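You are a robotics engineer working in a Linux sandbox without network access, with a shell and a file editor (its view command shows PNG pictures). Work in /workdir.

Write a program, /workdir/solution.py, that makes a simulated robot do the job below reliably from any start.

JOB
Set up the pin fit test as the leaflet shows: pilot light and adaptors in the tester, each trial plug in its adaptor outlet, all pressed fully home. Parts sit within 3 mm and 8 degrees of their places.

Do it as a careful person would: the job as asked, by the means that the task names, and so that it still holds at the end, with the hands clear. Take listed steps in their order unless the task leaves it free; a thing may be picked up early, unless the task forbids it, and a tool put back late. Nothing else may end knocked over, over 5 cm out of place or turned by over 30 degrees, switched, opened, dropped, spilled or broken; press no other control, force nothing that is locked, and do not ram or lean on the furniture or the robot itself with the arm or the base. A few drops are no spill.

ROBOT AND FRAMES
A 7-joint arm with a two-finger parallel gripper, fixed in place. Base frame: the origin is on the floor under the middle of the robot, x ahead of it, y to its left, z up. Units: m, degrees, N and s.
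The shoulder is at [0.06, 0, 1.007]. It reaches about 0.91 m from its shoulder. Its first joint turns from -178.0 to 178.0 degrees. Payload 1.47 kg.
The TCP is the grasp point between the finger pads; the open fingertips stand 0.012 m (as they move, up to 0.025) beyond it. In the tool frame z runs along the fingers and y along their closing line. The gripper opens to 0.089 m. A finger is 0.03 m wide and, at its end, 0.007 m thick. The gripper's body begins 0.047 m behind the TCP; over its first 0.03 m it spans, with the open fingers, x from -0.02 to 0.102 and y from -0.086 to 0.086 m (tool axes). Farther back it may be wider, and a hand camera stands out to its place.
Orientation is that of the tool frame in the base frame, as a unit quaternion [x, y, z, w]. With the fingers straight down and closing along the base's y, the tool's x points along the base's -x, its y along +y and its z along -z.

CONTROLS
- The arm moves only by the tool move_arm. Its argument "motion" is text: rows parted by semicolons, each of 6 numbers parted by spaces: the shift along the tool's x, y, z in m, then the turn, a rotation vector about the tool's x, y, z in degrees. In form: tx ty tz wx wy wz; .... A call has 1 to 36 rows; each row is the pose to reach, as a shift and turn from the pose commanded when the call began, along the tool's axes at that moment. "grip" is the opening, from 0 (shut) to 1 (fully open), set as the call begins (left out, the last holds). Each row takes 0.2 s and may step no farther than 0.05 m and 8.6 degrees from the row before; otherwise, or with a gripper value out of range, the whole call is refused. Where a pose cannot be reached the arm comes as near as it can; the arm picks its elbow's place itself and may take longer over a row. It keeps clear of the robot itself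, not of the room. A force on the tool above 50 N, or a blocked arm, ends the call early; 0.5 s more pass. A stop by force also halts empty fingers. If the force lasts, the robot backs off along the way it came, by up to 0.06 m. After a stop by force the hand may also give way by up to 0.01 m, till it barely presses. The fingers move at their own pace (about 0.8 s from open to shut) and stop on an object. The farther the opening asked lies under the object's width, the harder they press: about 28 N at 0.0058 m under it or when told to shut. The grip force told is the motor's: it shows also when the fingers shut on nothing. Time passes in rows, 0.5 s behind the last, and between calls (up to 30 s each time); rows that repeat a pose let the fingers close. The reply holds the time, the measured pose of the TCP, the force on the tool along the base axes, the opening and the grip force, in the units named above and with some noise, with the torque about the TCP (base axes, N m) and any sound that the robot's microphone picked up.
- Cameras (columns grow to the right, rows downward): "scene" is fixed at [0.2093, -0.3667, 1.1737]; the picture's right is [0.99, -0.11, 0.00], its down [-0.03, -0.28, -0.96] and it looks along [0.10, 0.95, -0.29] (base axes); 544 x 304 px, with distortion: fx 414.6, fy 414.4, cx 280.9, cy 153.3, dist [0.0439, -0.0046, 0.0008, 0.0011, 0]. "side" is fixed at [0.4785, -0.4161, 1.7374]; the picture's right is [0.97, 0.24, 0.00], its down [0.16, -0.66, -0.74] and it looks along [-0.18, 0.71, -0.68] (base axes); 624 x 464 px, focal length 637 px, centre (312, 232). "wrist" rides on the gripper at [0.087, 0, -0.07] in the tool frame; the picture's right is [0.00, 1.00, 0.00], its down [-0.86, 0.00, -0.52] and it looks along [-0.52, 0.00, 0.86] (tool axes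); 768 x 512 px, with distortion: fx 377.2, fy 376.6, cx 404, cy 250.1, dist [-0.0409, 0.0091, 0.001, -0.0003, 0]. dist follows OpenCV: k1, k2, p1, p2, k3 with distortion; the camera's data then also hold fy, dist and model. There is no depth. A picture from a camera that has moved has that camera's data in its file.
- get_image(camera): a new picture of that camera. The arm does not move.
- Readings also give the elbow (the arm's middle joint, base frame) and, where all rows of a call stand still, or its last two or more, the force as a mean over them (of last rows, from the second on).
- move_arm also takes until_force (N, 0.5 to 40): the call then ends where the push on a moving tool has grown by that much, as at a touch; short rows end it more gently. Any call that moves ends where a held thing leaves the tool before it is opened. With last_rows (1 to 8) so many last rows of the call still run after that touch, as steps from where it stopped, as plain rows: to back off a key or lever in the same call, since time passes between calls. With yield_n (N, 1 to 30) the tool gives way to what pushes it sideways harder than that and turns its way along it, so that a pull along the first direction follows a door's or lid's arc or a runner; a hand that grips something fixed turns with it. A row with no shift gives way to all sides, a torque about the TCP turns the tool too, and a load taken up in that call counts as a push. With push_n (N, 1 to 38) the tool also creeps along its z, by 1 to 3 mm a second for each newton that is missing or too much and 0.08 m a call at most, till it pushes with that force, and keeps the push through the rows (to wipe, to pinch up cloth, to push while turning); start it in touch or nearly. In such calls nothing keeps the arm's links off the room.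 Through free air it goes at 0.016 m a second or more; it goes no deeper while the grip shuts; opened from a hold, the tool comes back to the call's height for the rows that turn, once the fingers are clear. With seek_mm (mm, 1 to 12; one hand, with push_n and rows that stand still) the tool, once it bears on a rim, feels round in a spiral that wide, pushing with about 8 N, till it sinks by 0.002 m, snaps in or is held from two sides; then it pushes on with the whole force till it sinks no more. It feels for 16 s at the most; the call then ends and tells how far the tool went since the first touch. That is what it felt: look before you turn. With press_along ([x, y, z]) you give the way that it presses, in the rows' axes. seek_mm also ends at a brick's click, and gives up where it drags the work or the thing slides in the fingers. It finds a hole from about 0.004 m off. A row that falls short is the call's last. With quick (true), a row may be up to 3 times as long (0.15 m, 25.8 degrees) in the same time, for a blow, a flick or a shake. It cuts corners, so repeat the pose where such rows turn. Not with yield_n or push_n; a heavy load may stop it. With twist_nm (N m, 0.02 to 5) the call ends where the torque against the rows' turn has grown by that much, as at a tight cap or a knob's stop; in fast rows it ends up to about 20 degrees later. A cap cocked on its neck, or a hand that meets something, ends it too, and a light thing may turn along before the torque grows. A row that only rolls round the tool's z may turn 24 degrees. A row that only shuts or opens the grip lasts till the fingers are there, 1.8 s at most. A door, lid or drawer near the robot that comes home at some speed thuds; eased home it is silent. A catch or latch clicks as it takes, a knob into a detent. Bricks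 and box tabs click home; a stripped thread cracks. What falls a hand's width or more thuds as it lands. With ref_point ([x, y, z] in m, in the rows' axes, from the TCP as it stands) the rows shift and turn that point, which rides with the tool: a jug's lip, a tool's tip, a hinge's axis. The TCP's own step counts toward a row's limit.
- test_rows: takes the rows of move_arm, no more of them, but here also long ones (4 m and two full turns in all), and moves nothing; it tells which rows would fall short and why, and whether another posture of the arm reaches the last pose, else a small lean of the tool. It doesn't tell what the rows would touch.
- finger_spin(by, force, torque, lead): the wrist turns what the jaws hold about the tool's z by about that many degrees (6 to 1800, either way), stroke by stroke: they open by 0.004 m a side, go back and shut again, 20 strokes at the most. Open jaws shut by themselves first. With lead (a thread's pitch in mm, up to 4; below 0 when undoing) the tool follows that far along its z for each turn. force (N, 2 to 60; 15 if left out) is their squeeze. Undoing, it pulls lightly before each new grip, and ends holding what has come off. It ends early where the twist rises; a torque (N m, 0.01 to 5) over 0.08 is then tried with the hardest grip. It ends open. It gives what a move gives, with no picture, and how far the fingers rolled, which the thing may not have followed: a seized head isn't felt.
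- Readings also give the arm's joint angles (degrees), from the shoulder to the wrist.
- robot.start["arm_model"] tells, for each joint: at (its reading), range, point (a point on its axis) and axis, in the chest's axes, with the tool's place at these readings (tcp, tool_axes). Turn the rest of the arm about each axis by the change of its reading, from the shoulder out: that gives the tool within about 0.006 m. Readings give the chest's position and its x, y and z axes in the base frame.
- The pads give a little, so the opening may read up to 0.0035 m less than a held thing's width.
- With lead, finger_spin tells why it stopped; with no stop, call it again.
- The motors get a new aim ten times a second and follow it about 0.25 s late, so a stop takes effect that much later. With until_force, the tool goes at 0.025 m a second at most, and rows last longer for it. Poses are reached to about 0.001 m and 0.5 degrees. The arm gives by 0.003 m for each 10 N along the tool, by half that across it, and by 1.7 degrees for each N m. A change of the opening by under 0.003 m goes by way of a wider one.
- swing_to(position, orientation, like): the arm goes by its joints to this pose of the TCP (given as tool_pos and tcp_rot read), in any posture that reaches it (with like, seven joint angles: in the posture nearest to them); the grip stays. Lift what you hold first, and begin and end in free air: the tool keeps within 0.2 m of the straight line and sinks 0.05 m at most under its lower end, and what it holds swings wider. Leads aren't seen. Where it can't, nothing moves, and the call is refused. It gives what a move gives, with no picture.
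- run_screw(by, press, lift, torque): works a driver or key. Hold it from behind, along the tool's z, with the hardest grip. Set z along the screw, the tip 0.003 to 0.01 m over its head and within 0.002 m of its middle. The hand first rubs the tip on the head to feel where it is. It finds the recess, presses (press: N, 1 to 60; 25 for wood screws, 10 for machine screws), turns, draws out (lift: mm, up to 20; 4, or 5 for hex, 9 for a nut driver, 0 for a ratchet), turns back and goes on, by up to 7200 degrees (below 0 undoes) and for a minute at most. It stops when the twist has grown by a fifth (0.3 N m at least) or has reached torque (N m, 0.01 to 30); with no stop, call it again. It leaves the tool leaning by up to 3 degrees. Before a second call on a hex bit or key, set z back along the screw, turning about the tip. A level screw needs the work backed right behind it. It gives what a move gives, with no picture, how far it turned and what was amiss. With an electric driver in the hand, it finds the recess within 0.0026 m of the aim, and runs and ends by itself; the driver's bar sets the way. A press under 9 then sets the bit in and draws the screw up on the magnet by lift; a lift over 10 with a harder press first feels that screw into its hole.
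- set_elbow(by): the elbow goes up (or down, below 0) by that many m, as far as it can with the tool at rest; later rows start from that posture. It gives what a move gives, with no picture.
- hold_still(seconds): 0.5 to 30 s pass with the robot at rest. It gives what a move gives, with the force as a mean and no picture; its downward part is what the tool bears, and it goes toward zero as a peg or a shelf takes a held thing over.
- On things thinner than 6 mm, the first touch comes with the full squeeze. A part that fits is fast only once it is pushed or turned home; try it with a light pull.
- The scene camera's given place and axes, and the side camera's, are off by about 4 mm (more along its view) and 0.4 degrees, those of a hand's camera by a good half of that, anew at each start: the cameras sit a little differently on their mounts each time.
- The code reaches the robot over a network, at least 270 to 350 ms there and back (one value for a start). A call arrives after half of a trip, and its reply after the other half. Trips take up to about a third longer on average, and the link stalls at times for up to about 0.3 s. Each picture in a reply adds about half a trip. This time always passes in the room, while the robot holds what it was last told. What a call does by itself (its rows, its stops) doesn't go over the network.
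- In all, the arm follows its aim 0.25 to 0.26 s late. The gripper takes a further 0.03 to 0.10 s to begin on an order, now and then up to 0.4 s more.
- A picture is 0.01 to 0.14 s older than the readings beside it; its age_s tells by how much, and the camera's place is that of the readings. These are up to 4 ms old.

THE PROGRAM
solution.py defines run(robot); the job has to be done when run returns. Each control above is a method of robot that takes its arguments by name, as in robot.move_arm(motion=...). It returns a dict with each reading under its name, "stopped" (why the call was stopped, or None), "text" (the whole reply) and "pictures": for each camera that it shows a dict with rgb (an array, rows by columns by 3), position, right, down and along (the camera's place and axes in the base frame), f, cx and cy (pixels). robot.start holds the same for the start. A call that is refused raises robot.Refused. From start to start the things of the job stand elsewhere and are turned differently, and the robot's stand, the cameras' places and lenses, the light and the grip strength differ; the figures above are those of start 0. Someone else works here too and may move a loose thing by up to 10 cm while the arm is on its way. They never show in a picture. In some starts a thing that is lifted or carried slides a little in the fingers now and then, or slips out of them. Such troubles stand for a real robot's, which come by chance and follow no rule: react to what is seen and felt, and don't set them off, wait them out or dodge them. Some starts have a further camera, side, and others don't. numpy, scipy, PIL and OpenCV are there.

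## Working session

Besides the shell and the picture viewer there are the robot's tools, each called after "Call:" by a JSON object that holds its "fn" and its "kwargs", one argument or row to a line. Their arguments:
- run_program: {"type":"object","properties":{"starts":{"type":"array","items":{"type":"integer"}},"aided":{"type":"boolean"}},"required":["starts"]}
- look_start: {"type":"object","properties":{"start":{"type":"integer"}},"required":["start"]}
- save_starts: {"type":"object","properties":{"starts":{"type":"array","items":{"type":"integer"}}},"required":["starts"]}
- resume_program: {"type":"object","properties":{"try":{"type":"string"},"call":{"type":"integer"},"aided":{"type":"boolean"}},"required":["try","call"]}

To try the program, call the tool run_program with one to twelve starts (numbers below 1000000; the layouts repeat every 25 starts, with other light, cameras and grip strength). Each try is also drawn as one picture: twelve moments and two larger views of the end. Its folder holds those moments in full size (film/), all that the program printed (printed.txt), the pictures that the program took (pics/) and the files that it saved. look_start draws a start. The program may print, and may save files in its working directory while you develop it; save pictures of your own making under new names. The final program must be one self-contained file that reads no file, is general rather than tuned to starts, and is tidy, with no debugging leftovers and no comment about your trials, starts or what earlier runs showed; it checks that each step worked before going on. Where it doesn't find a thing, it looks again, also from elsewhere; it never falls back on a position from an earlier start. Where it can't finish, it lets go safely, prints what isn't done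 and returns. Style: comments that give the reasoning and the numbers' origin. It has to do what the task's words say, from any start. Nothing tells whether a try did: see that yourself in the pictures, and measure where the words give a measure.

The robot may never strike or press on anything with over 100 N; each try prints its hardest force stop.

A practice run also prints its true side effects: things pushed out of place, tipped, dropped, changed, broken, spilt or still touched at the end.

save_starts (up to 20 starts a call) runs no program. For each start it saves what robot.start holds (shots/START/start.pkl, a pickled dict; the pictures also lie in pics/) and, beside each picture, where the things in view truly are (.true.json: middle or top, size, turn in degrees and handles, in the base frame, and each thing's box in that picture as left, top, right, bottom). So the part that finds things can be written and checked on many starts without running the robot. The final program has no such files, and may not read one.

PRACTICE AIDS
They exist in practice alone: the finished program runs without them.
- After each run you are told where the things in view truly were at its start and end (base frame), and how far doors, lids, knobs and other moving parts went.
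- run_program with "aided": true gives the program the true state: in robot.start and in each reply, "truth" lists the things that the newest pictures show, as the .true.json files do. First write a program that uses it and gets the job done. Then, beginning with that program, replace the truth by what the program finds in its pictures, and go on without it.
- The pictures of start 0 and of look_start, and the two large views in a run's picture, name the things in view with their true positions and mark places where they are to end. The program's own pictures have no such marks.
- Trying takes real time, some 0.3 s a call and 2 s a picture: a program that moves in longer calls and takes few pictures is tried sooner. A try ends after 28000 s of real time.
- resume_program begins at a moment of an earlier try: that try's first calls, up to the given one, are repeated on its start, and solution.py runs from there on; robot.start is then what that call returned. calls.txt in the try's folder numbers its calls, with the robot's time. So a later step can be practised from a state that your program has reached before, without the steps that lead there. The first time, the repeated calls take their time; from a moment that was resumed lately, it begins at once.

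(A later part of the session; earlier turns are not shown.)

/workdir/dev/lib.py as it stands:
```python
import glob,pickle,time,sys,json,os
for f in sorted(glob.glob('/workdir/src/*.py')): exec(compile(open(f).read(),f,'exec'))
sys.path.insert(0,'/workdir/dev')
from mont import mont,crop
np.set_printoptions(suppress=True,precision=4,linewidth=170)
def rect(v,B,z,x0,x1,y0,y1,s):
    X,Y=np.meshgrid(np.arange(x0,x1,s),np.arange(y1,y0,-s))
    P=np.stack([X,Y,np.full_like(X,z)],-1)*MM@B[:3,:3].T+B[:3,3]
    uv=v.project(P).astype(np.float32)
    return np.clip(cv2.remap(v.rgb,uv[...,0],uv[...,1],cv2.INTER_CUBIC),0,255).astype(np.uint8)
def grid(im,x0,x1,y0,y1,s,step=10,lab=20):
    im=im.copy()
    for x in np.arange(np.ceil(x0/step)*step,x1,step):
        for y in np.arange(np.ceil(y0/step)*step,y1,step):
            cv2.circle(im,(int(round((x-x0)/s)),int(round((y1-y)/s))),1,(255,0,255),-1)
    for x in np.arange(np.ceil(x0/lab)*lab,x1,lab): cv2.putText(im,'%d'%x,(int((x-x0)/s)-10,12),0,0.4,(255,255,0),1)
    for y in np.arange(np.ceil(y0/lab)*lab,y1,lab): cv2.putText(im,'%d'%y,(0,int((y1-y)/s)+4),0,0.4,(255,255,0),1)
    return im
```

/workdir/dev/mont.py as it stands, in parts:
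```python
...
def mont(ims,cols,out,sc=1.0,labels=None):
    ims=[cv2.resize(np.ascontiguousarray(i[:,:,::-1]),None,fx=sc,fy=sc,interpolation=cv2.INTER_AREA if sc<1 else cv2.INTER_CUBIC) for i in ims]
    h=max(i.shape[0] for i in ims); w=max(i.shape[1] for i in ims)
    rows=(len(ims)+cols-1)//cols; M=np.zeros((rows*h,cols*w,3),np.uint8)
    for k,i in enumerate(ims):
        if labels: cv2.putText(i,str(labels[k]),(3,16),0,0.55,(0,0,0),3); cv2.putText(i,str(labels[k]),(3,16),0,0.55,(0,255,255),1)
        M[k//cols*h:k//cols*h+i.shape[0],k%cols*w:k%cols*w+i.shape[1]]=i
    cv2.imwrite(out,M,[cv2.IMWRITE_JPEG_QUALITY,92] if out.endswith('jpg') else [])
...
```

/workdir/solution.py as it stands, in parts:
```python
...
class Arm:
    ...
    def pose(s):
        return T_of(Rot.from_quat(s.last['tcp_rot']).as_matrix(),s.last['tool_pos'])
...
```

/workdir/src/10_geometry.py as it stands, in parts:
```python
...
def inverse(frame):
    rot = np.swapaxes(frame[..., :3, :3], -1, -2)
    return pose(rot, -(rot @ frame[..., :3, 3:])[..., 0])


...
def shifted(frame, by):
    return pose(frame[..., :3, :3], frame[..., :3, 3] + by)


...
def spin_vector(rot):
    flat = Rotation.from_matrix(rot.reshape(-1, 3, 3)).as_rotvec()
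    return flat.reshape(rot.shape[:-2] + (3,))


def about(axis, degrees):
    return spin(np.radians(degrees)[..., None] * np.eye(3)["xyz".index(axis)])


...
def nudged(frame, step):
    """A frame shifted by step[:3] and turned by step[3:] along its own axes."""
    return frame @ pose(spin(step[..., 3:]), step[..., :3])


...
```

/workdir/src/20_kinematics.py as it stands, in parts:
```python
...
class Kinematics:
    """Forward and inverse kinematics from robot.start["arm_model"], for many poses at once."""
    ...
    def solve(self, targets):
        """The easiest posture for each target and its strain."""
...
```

View /workdir/v/a.jpg

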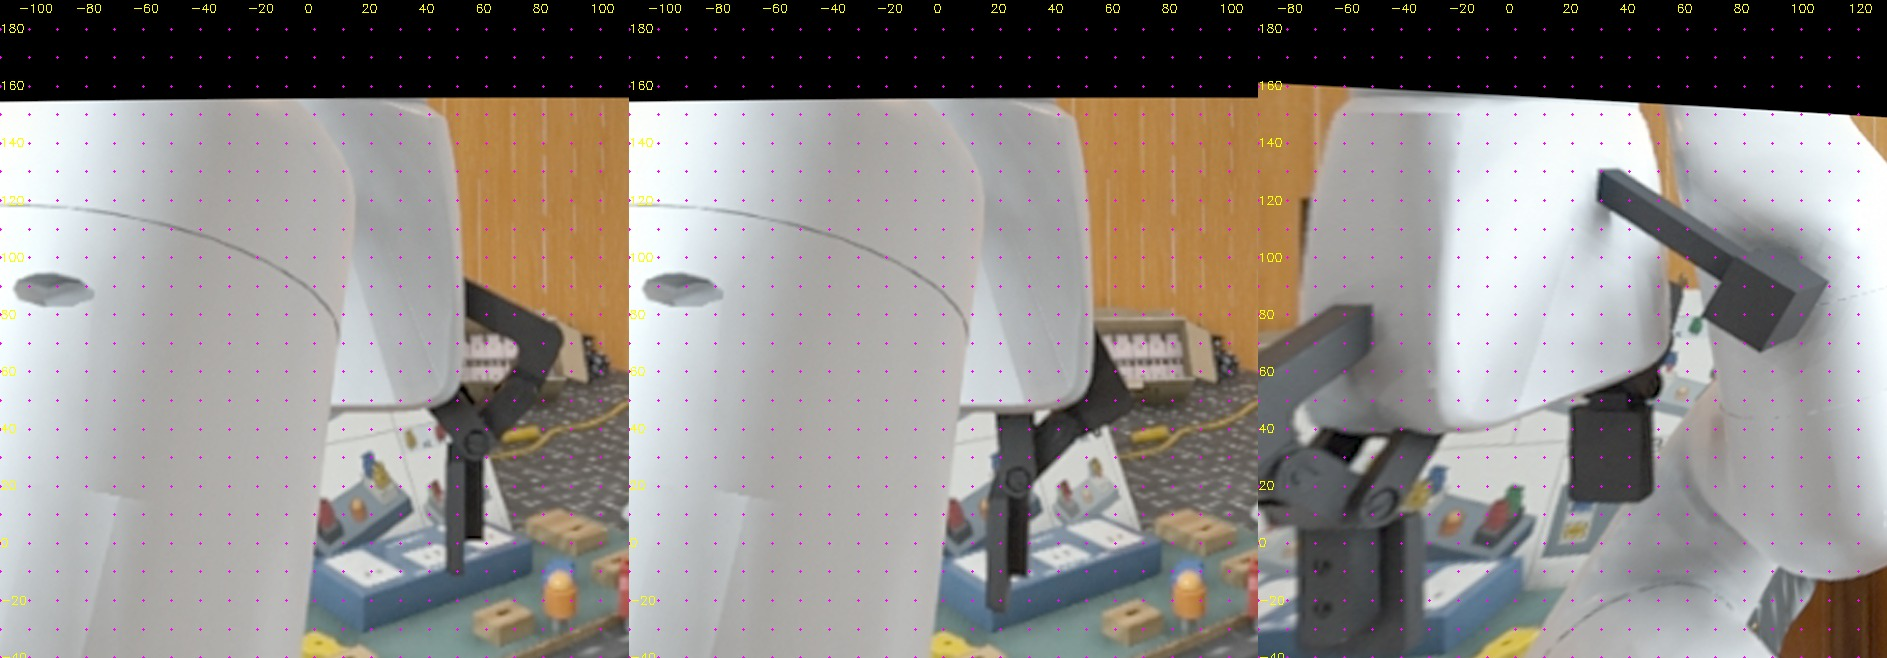

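View /workdir/v/b.jpg

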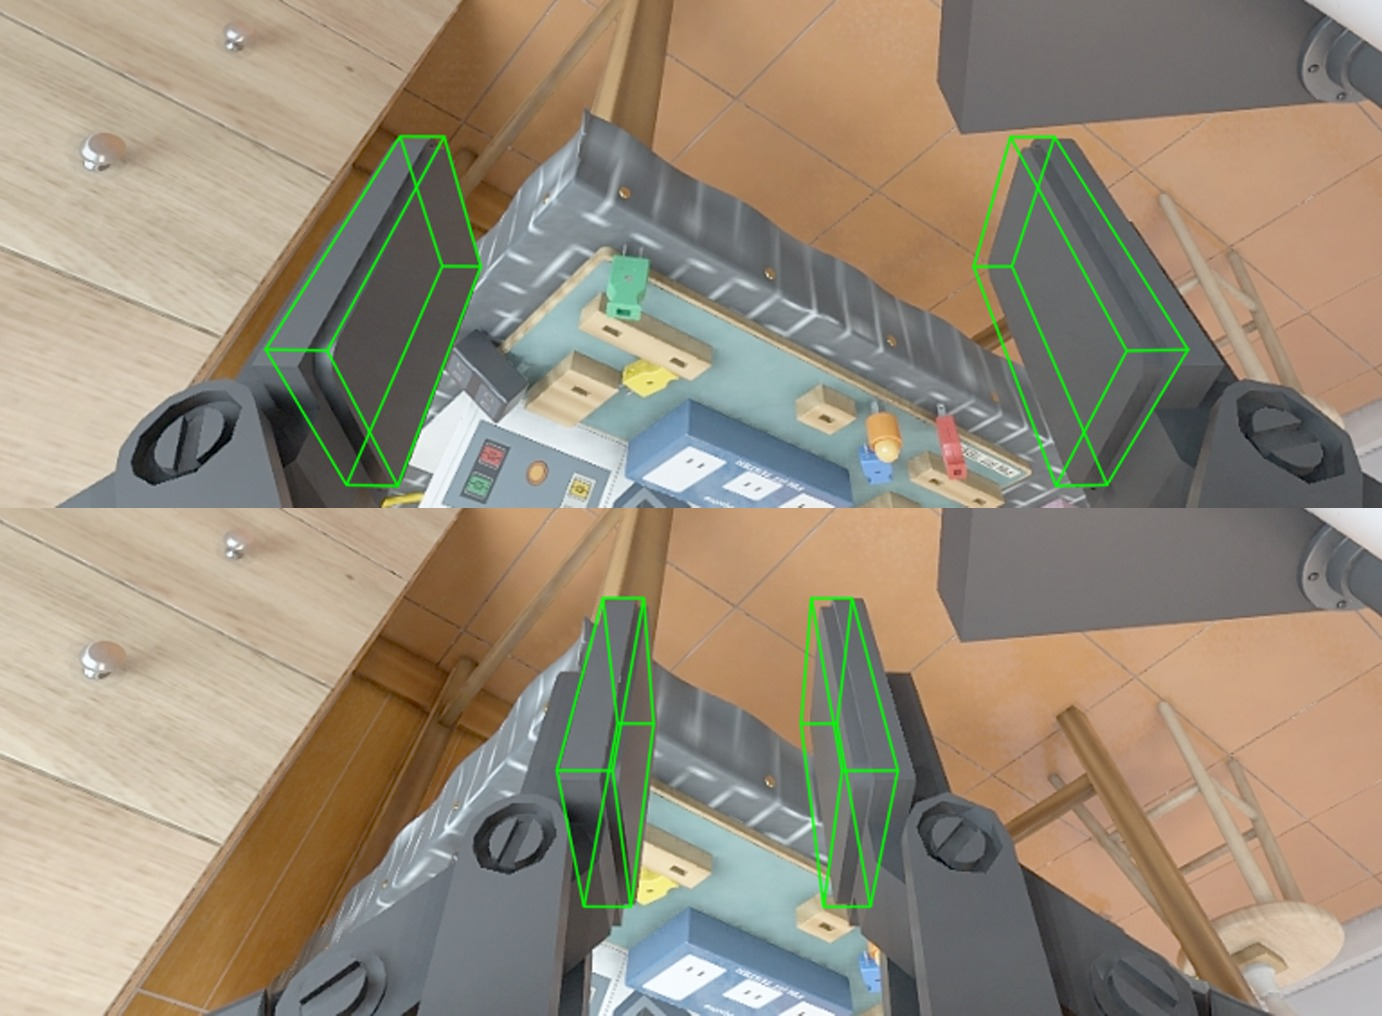

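```bash
cd /workdir; cat src/10* src/20* src/30* > solution.py; cat >> solution.py <<'E'
np.set_printoptions(suppress=True,precision=1,linewidth=170)
import pickle
class A:
    def __init__(s,r): s.r=r; s.last=r.start; s.aim=s.tool(); s.k=Kinematics(r.start); s.log=[]
    def tool(s): return pose(Rotation.from_quat(s.last['tcp_rot']).as_matrix(),s.last['tool_pos'])
    def say(s,tag):
        e=inverse(s.aim)@s.tool()
        print('%-14s t%.1f err'%(tag,s.last['time']),e[:3,3]*1000,np.degrees(spin_vector(e[:3,:3])),'z%.4f'%s.last['tool_pos'][2],'F',s.last['force'],'M',s.last['moment'],s.last['finger_gap'],s.last['grasp_force'],s.last['stopped'], [(k,v) for k,v in s.last.items() if k not in ('text','truth','pictures','time','tool_pos','tcp_rot','force','moment','finger_gap','grasp_force','stopped','joint angles','elbow','chest position','chest axes') and 'joints allow' not in k])
    def go(s,T,tag='',rep=0,step=0.04,**k):
        D=inverse(s.aim)@T; rv=np.degrees(spin_vector(D[:3,:3]))
        n=int(max(1,np.ceil(np.linalg.norm(D[:3,3])/step),np.ceil(np.linalg.norm(rv)/8)))
        rows=[np.r_[D[:3,3],rv]*min(1,(i+1)/n) for i in range(n+rep)]
        s.last=s.r.move_arm(motion='; '.join(' '.join('%.5f'%x for x in r) for r in rows),**k); s.aim=T; s.say(tag)
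    def swing(s,T):
        q=s.k.solve(T)[0][0]
        s.last=s.r.swing_to(position=list(T[:3,3]),orientation=list(Rotation.from_matrix(T[:3,:3]).as_quat()),like=list(q)); s.aim=T; s.say('swing'); print(q,s.last['joint angles'])
    def shot(s,tag):
        r=s.r.get_image(camera='wrist'); s.log.append(dict(tag=tag,pic=r['pictures']['wrist'],T=s.tool(),gap=s.last['finger_gap'],truth=r.get('truth')))
        return r
    def truth(s,n):
        print([(t['centre'],t['yaw'],t['tilt']) for t in s.shot(n)['truth'] if n in t['name']])
def run(robot):
    a=A(robot); D=np.diag([-1.,1,-1]); B=pose(about('z',-45),[0.352,0.579,0.798])
    H=B@pose(about('z',180)@D,[0,-0.08,0.15]); a.swing(H)
    rng=np.random.default_rng(0)
    for rep in (0,1,2,4):
        for i in range(2):
            a.go(nudged(H,np.r_[rng.uniform(-.05,.05,3),rng.uniform(-.2,.2,3)]),'rep%d'%rep,rep)
            a.go(a.aim,' zero')
    for i in range(4): a.go(shifted(a.aim,[0.0005,0,0]),'small')
    for i in range(3): a.go(shifted(a.aim,[0,0.003,0]),'3mm',1)
    # red plug, across its thickness
    P=pose(about('z',-83),[0.16,0.542,0.766])
    G=pose(D,[0,0,0.018+0.025])
    G=min((G,G@pose(about('z',180))),key=lambda G:a.k.solve(P@G)[1][0]+a.k.solve(B@pose(at=[-0.066,-0.018,0])@G)[1][0])
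    a.swing(shifted(P@G,[0,0,0.1]))
    a.go(shifted(P@G,[0,0,0.04]),'hover',1,grip=0.45); a.go(a.aim,'z')
    a.go(P@G,'down',1,until_force=4); a.go(a.aim,'z'); a.shot('pre')
    a.go(a.aim,'shut',grip=0); a.shot('held'); a.go(shifted(a.aim,[0,0,0.1]),'lift',1); a.truth('red')
    S=B@pose(at=[-0.066,-0.018,0])@G
    a.go(shifted(S,[0,0,0.06]),'over',1); a.go(shifted(S,[0,0,0.022]),'near',1); a.go(a.aim,'z'); a.truth('red')
    for z in (18,16,14,12,10,8,6,4,2,0,-2,-4,-6):
        a.go(shifted(S,[0,0,z*MM]),'z%d'%z,2)
        if a.last['force'][2]>30: break
    a.truth('red')
    a.go(shifted(a.aim,[0,0,0.004]),'ease',1); a.go(a.aim,'open',grip=0.3); a.go(shifted(a.aim,[0,0,0.05]),'up',1); a.truth('red')
    a.go(a.aim,'shut',grip=0)
    a.go(shifted(a.aim,[0,0,-0.035]),'touch',until_force=5); print(a.last['text']); a.aim=a.tool(); a.go(a.aim,'zero'); a.go(a.aim,'zero',2)
    a.go(a.aim,'push',6,push_n=30); print(a.last['text']); a.aim=a.tool(); a.go(a.aim,'zero');  a.go(shifted(a.aim,[0,0,0.03]),'up',1); a.truth('red')
    pickle.dump(a.log,open('log.pkl','wb'))
E
```

```text
(no output)
```

Call:
{"fn": "run_program", "kwargs": {
  "starts": [0],
  "aided": true
}}

```text
start 0: the program ran to its end; ended at 96 s after 64 calls; force stops 0; side effects: none; picture: runs/007_start0/film.png
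truly, at the start (base frame, m): orange pilot light middle [0.22, 0.508, 0.786], turned -49.0 degrees; white twin adaptor middle [0.123, 0.74, 0.772], turned 104.0 degrees; black twin adaptor middle [0.545, 0.406, 0.772], turned -121.0 degrees; blue trial plug middle [0.223, 0.59, 0.77], turned -172.0 degrees; green trial plug middle [0.407, 0.294, 0.779], turned -16.0 degrees; yellow trial plug middle [0.419, 0.431, 0.77], turned -58.0 degrees; red trial plug middle [0.16, 0.542, 0.779], turned -83.0 degrees; pin fit test work board middle [0.318, 0.545, 0.765], turned -45.0 degrees; pin fit tester middle [0.352, 0.579, 0.78], turned -45.0 degrees
truly, at the end (base frame, m): orange pilot light middle [0.22, 0.508, 0.786], turned -49.0 degrees; white twin adaptor middle [0.123, 0.74, 0.772], turned 105.0 degrees; black twin adaptor middle [0.545, 0.406, 0.772], turned -121.0 degrees; blue trial plug middle [0.223, 0.59, 0.77], turned -172.0 degrees; green trial plug middle [0.407, 0.294, 0.779], turned -16.0 degrees; yellow trial plug middle [0.419, 0.431, 0.77], turned -58.0 degrees; red trial plug middle [0.293, 0.614, 0.812], turned -45.0 degrees; pin fit tester middle [0.352, 0.579, 0.78], turned -45.0 degrees; pin fit test work board middle [0.318, 0.545, 0.765], turned -45.0 degrees; pin fit test leaflet middle [0.491, 0.657, 0.883], turned -45.0 degrees; blue fuse pack middle [0.058, 0.822, 0.759], turned -45.0 degrees; yellow clip pack middle [0.107, 0.871, 0.759], turned -45.0 degrees; pink plug pack middle [0.008, 0.772, 0.759], turned -45.0 degrees; white sample box inner wall middle [0.004, 0.875, 0.751], turned to 0.0 degrees (shut 90.0, open 0.0); white sample box wall top middle [-0.013, 0.892, 0.751], turned to -0.0 degrees (shut 90.0, open 0.0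)
truly, parts that move: white sample box inner wall turns from 90 (shut) to 0 (open) degrees: 0 at the start, 0 to 0 on the way, 0 at the end; white sample box wall top turns from 90 (shut) to 0 (open) degrees: -0 at the start, -0 to -0 on the way, -0 at the end; white sample box left front ear turns from 90 (shut) to 0 (open) degrees: -0 at the start, -0 to -0 on the way, -0 at the end; white sample box front wall turns from 90 (shut) to 0 (open) degrees: -0 at the start, -0 to -0 on the way, -0 at the end
02] 0.0261 0.2 None []
[([0.294, 0.614, 0.816], -45.0, 1)]
shut           t86.1 err [ 0.3  1.4 -0.1] [0.  0.  0.2] z0.8891 F [-0.9, 0.0, -0.2] M [-0.02, 0.01, 0.0] 0.0 21.5 None [('mean force', [0.02, 0.08, -0.04])]
touch          t88.2 err [ -0.8   2.4 -15.2] [0.  0.  0.2] z0.8692 F [0.2, -0.2, 0.9] M [-0.04, -0.02, -0.03] 0.0 21.9 stopped in row 1: the force on the tool changed by as much as was asked; the commanded pose now lies on the row's line, as far along as the tool got [('stopped in row 1', "the force on the tool changed by as much as was asked; the commanded pose now lies on the row's line, as far along as the tool got")]
time: 88.2
tool_pos: [0.2949, 0.6141, 0.8692]
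tcp_rot: [0.384, 0.923, 0.0, 0.0]
force: [0.2, -0.2, 0.9]
moment: [-0.04, -0.02, -0.03]
finger_gap: 0.0
grasp_force: 21.9
joint angles: [64.7, 43.0, 6.6, 71.5, -5.0, 65.9, -63.2]
elbow: [0.1594, 0.2174, 1.1855]
joints allow a turn about the tool's z of: [260.0, -120.0]
chest position: [0.0001, -0.0, 1.007]
chest axes: [[1.0, 0.0, 0.0], [0.0, 1.0, 0.0], [0.0, 0.0, 1.0]]
stopped in row 1: the force on the tool changed by as much as was asked; the commanded pose now lies on the row's line, as far along as the tool got
zero           t89.3 err [ 0.2 -0.8 -0.1] [0. 0. 0.] z0.8693 F [0.5, -0.2, 2.8] M [0.01, 0.0, 0.01] 0.0 22.1 None [('mean force', [-0.2, -0.1, 1.29])]
zero           t90.8 err [ 0.1 -0.7 -0.1] [0. 0. 0.] z0.8693 F [1.0, 0.6, 2.4] M [0.04, 0.01, -0.01] 0.0 22.0 None [('mean force', [0.11, 0.0, 2.58])]
push           t93.1 err [0.4 3.2 3.9] [-1.   0.2  0. ] z0.8653 F [-2.0, -9.3, 30.1] M [-0.31, 0.01, 0.01] 0.0 21.7 None [('mean force', [-0.99, -5.32, 20.79]), ('heard', 'snap')]
time: 93.1
tool_pos: [0.2969, 0.6166, 0.8653]
tcp_rot: [0.384, 0.923, 0.009, 0.002]
force: [-2.0, -9.3, 30.1]
mean force: [-0.99, -5.32, 20.79]
moment: [-0.31, 0.01, 0.01]
finger_gap: 0.0
grasp_force: 21.7
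joint angles: [64.6, 43.2, 6.7, 72.2, -5.4, 64.0, -62.9]
elbow: [0.1584, 0.2153, 1.1839]
joints allow a turn about the tool's z of: [260.0, -130.0]
chest position: [-0.0003, -0.0007, 1.007]
chest axes: [[1.0, 0.0, 0.0004], [0.0, 1.0, 0.0009], [-0.0004, -0.0009, 1.0]]
heard: snap
zero           t94.2 err [0.1 0.1 0. ] [-0.1  0.   0.1] z0.8653 F [-3.0, -9.4, 30.6] M [-0.34, 0.01, -0.02] 0.0 21.9 None [('mean force', [-2.35, -9.52, 30.74])]
up             t95.5 err [ 0.1 -3.8 24.1] [ 1.  -0.2 -0. ] z0.8711 F [0.0, -0.7, -0.1] M [0.01, -0.01, 0.01] 0.0 21.5 None []
[([0.293, 0.614, 0.812], -45.0, 1)]
```

```bash
cd /workdir; head -48 runs/007_start0/printed.txt | cut -c1-190
```

```text
swing          t5.3 err [ 0.1  0.3 -0.1] [ 0.1 -0.   0. ] z0.9481 F [0.1, 0.7, -0.1] M [0.01, 0.04, -0.03] 0.0886 0.1 None []
[ 65.7  20.6   0.   93.3  -0.   66.1 110.8] [66.9, 20.6, -1.3, 93.4, 0.5, 66.0, 110.4]
rep0           t7.0 err [-2.1  0.6 -0.3] [0.2 0.1 0. ] z0.9940 F [-0.4, -0.9, -0.4] M [0.0, -0.01, 0.01] 0.0886 0.1 None []
 zero          t8.1 err [-2.3  0.8 -0.1] [0.1 0.1 0. ] z0.9938 F [0.2, 0.6, -0.4] M [-0.03, 0.01, -0.01] 0.0886 0.0 None [('mean force', [0.03, -0.15, 0.15])]
rep0           t9.8 err [-2.4 -0.4  0.9] [-0.1  0.1 -0. ] z0.9425 F [0.7, -1.1, -0.7] M [-0.04, -0.02, -0.04] 0.0886 0.0 None []
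 zero          t10.9 err [-2.7 -0.6  0.8] [ 0.   0.1 -0. ] z0.9426 F [0.9, -0.1, -0.4] M [0.01, 0.03, 0.02] 0.0886 0.0 None [('mean force', [0.0, -0.08, -0.31])]
rep1           t12.7 err [0.8 2.3 0.8] [-0.   0.1  0.1] z0.9247 F [-0.2, -0.2, -0.2] M [-0.03, -0.03, 0.04] 0.0886 0.1 None []
 zero          t13.8 err [0.6 2.5 0.1] [0.1 0.2 0.1] z0.9253 F [-1.1, -0.1, -0.4] M [-0.02, -0.05, 0.0] 0.0886 0.0 None [('mean force', [0.17, -0.29, 0.43])]
rep1           t15.4 err [0.9 1.5 0.4] [-0.1 -0.1  0.1] z0.9951 F [0.3, 0.3, 0.0] M [0.04, 0.0, 0.0] 0.0886 0.0 None []
 zero          t16.5 err [1.2 1.2 0.7] [-0.1 -0.1  0.1] z0.9947 F [-1.5, 0.2, 0.5] M [0.01, -0.01, -0.01] 0.0886 0.1 None [('mean force', [0.1, -0.26, 0.28])]
rep2           t18.4 err [ 1.8 -0.5  1.5] [-0.2 -0.2  0.2] z0.8970 F [-0.1, 0.0, -0.3] M [0.03, 0.01, -0.02] 0.0886 0.0 None [('mean force', [0.41, 0.14, -0.32])]
 zero          t19.6 err [ 1.9 -0.5  1.5] [-0.2 -0.2  0.2] z0.8970 F [-0.1, 0.1, 0.5] M [0.03, -0.02, 0.02] 0.0886 0.0 None [('mean force', [0.02, 0.32, 0.11])]
rep2           t21.6 err [ 1.4 -1.  -0.2] [ 0.1 -0.1 -0. ] z0.9848 F [0.1, -0.2, 0.4] M [0.01, 0.01, 0.0] 0.0886 0.0 None [('mean force', [-0.12, -0.2, 0.44])]
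 zero          t22.7 err [ 1.3 -0.9  0.2] [-0.  -0.1 -0. ] z0.9844 F [-0.1, 0.2, -0.4] M [0.0, 0.03, -0.04] 0.0886 0.0 None [('mean force', [-0.07, 0.09, -0.16])]
rep4           t25.0 err [-0.6  0.2 -0.7] [ 0.2  0.  -0.1] z0.9053 F [0.7, 0.1, 0.4] M [0.0, 0.02, 0.03] 0.0886 0.0 None [('mean force', [-0.06, -0.11, -0.31])]
 zero          t26.2 err [-0.6  0.2 -0.7] [ 0.2  0.  -0.1] z0.9053 F [-0.3, 0.3, 0.3] M [0.0, 0.02, 0.02] 0.0886 0.1 None [('mean force', [-0.12, 0.03, 0.04])]
rep4           t28.5 err [-1.9 -0.  -2.4] [ 0.   0.  -0.2] z0.9614 F [0.3, -0.7, -0.3] M [-0.02, 0.03, -0.01] 0.0886 0.1 None [('mean force', [-0.29, 0.06, 0.06])]
 zero          t29.7 err [-1.9 -0.  -2.4] [ 0.   0.  -0.2] z0.9614 F [0.4, 0.0, 0.1] M [0.01, -0.02, 0.01] 0.0886 0.0 None [('mean force', [0.05, -0.32, 0.49])]
small          t30.8 err [-1.3 -0.4 -1.5] [ 0.   0.  -0.2] z0.9605 F [0.0, -0.3, -0.5] M [-0.03, 0.0, -0.01] 0.0886 0.1 None []
small          t31.9 err [ 0.1 -0.  -0.4] [ 0.   0.  -0.2] z0.9592 F [-0.4, 1.0, -0.5] M [-0.01, 0.01, 0.01] 0.0886 0.0 None []
small          t33.0 err [-0.3  0.4 -0.4] [ 0.   0.  -0.2] z0.9592 F [0.7, 0.0, 0.3] M [0.01, -0.02, -0.01] 0.0886 0.0 None []
small          t34.1 err [-1.6  0.3 -0.5] [ 0.   0.  -0.2] z0.9595 F [-0.1, 0.3, 0.0] M [-0.01, -0.02, -0.03] 0.0886 0.1 None []
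3mm            t35.4 err [-1.1  0.3 -0.4] [ 0.   0.  -0.2] z0.9593 F [-0.2, 0.6, 0.0] M [0.01, 0.01, -0.03] 0.0886 0.1 None []
3mm            t36.7 err [-0.   0.5  0.3] [ 0.   0.  -0.2] z0.9585 F [0.1, 0.4, 0.2] M [-0.03, -0.01, -0.03] 0.0886 0.0 None []
3mm            t38.0 err [-0.7  0.8  0.2] [ 0.   0.  -0.2] z0.9586 F [0.4, -0.2, 0.1] M [-0.07, 0.04, -0.04] 0.0886 0.0 None []
swing          t41.5 err [-0.5 -0.3  0.3] [ 0.2  0.2 -0.1] z0.9087 F [-0.4, 0.6, 0.5] M [0.02, -0.02, 0.02] 0.0886 0.1 None []
[ 79.5  18.4   0.  103.   -0.   58.6 -17.4] [77.8, 18.3, 2.0, 103.3, -0.6, 58.2, -17.1]
hover          t43.1 err [-1.6  1.2  0.9] [0.1 0.1 0. ] z0.8481 F [0.3, -0.3, -0.6] M [0.02, -0.02, 0.0] 0.0401 0.1 None []
z              t44.2 err [-1.4  1.1  0.6] [0.1 0.1 0. ] z0.8484 F [0.9, 0.3, -0.5] M [0.0, -0.02, 0.0] 0.0401 0.0 None [('mean force', [0.15, 0.35, -0.15])]
down           t46.9 err [-1.6  1.3  1.5] [0.1 0.1 0. ] z0.8075 F [0.1, 0.4, -0.8] M [0.01, -0.01, -0.01] 0.0401 0.0 None []
z              t48.0 err [-1.5  1.3  1.1] [0.1 0.1 0. ] z0.8079 F [0.6, 0.8, 0.6] M [0.01, -0.02, 0.0] 0.0401 0.2 None [('mean force', [-0.02, 0.08, -0.38])]
shut           t50.1 err [-1.6  1.3  1.2] [0.1 0.1 0. ] z0.8078 F [-0.2, 0.3, -0.5] M [0.0, -0.02, -0.01] 0.0161 28.0 None [('mean force', [0.02, -0.06, -0.05])]
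lift           t52.6 err [-0.8  1.6 -0.3] [0.1 0.1 0. ] z0.9093 F [-0.9, 0.3, 0.8] M [-0.02, 0.0, -0.01] 0.0161 28.3 None []
[([0.162, 0.543, 0.881], -83.0, 0)]
over           t55.3 err [-2.7  0.1 -0.7] [-0.2 -0.2  0. ] z0.9017 F [-0.3, -1.1, 0.0] M [0.02, -0.02, 0.03] 0.0161 27.7 None []
near           t56.8 err [-0.9  0.  -2.6] [-0.3 -0.1  0. ] z0.8656 F [-0.4, 0.8, 1.0] M [-0.01, -0.01, 0.01] 0.0161 27.6 None []
z              t57.8 err [-1.1 -0.1 -2.1] [-0.2 -0.2  0. ] z0.8651 F [0.0, 1.0, -0.8] M [-0.01, 0.01, -0.01] 0.0161 27.6 None [('mean force', [0.17, 0.02, -0.15])]
[([0.292, 0.613, 0.837], -45.0, 0)]
z18            t59.9 err [-0.8 -0.2 -1.6] [-0.2 -0.2  0. ] z0.8606 F [0.0, 0.3, -0.6] M [0.02, 0.0, 0.02] 0.0161 28.0 None [('mean force', [-0.05, 0.06, 0.05])]
z16            t61.4 err [-0.7 -0.3 -1. ] [-0.2 -0.2  0. ] z0.8580 F [-0.8, -0.1, -0.4] M [0.02, 0.0, 0.02] 0.0161 28.3 None [('mean force', [-0.08, -0.44, -0.21])]
z14            t62.9 err [-0.5  0.  -0.6] [-0.2 -0.2  0. ] z0.8556 F [0.4, 0.0, -0.5] M [0.01, 0.01, 0.0] 0.0161 28.0 None [('mean force', [0.03, -0.19, -0.09])]
z12            t64.4 err [-0.8  0.2 -1.9] [-0.3 -0.2  0.2] z0.8549 F [1.1, -0.3, 3.5] M [-0.08, -0.04, 0.03] 0.0161 28.0 None [('mean force', [0.26, -0.59, 2.24])]
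z10            t65.9 err [-1.4  0.7 -1.1] [-0.5 -0.4  0.2] z0.8521 F [4.3, -0.2, 2.0] M [-0.05, -0.17, 0.01] 0.0161 27.8 None [('mean force', [3.07, -0.86, 2.17])]
z8             t67.5 err [-1.5  1.  -2. ] [-0.5 -0.4  0.2] z0.8510 F [4.0, -0.7, 3.8] M [-0.09, -0.17, -0.05] 0.0161 28.3 None [('mean force', [2.71, -1.39, 3.02])]
z6             t69.0 err [-1.2  1.  -3.1] [-0.5 -0.4  0.2] z0.8501 F [3.3, -2.1, 4.0] M [-0.06, -0.14, -0.04] 0.0161 27.7 None [('mean force', [2.63, -1.45, 4.79])]
z4             t70.4 err [-1.2  0.7 -2.6] [-0.6 -0.5  0.3] z0.8476 F [3.7, -1.0, 4.1] M [-0.09, -0.19, 0.04] 0.0161 27.7 None [('mean force', [3.61, -1.28, 3.53])]
z2             t72.0 err [-1.2  0.8 -3.4] [-0.5 -0.4  0.2] z0.8464 F [2.5, -1.5, 4.9] M [-0.12, -0.14, 0.0] 0.0161 28.2 None [('mean force', [2.7, -1.93, 4.76])]
z0             t73.5 err [-1.2  0.9 -4.9] [-0.5 -0.4  0.2] z0.8459 F [1.6, -3.1, 6.6] M [-0.16, -0.13, -0.02] 0.0161 28.0 None [('mean force', [2.31, -2.85, 6.67])]
```

```bash
cd /workdir; sed -n 49,56p runs/007_start0/printed.txt | cut -c1-190; python3 - <<'E'
exec(open('/workdir/dev/lib.py').read())
L=pickle.load(open('runs/007_start0/log.pkl','rb'))
mont([l['pic']['rgb'][100:,130:680] for l in L],3,'v/a.jpg',1)
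E
```

```text
z-2            t75.1 err [-1.3  1.2 -6.5] [-0.5 -0.4  0.2] z0.8455 F [1.3, -3.8, 8.5] M [-0.22, -0.07, 0.01] 0.0161 27.9 None [('mean force', [1.94, -3.33, 7.91])]
z-4            t76.6 err [-1.1  1.3 -8. ] [-0.5 -0.4  0.2] z0.8450 F [1.9, -4.3, 9.7] M [-0.23, -0.12, 0.01] 0.0161 27.8 None [('mean force', [1.48, -4.33, 10.19])]
z-6            t78.1 err [-1.2  1.4 -9.3] [-0.4 -0.4  0.2] z0.8443 F [0.7, -6.3, 12.4] M [-0.33, -0.07, 0.03] 0.0161 27.9 None [('mean force', [1.37, -5.97, 13.09])]
[([0.294, 0.614, 0.816], -45.0, 1)]
ease           t80.0 err [-1.2  1.2 -5.3] [-0.7 -0.3  0.2] z0.8443 F [3.1, -0.6, 6.4] M [-0.06, -0.16, 0.0] 0.0161 27.9 None []
open           t82.3 err [-1.2  1.  -5.2] [-0.8 -0.4  0.2] z0.8442 F [0.3, 0.3, 1.0] M [-0.01, 0.03, -0.01] 0.0261 0.0 None [('mean force', [-0.07, -0.06, 0.18])]
up             t83.9 err [ 0.5  1.3 -0.2] [0.  0.  0.2] z0.8892 F [0.6, -0.3, 0.1] M [-0.02, 0.01, 0.02] 0.0261 0.2 None []
[([0.294, 0.614, 0.816], -45.0, 1)]
```

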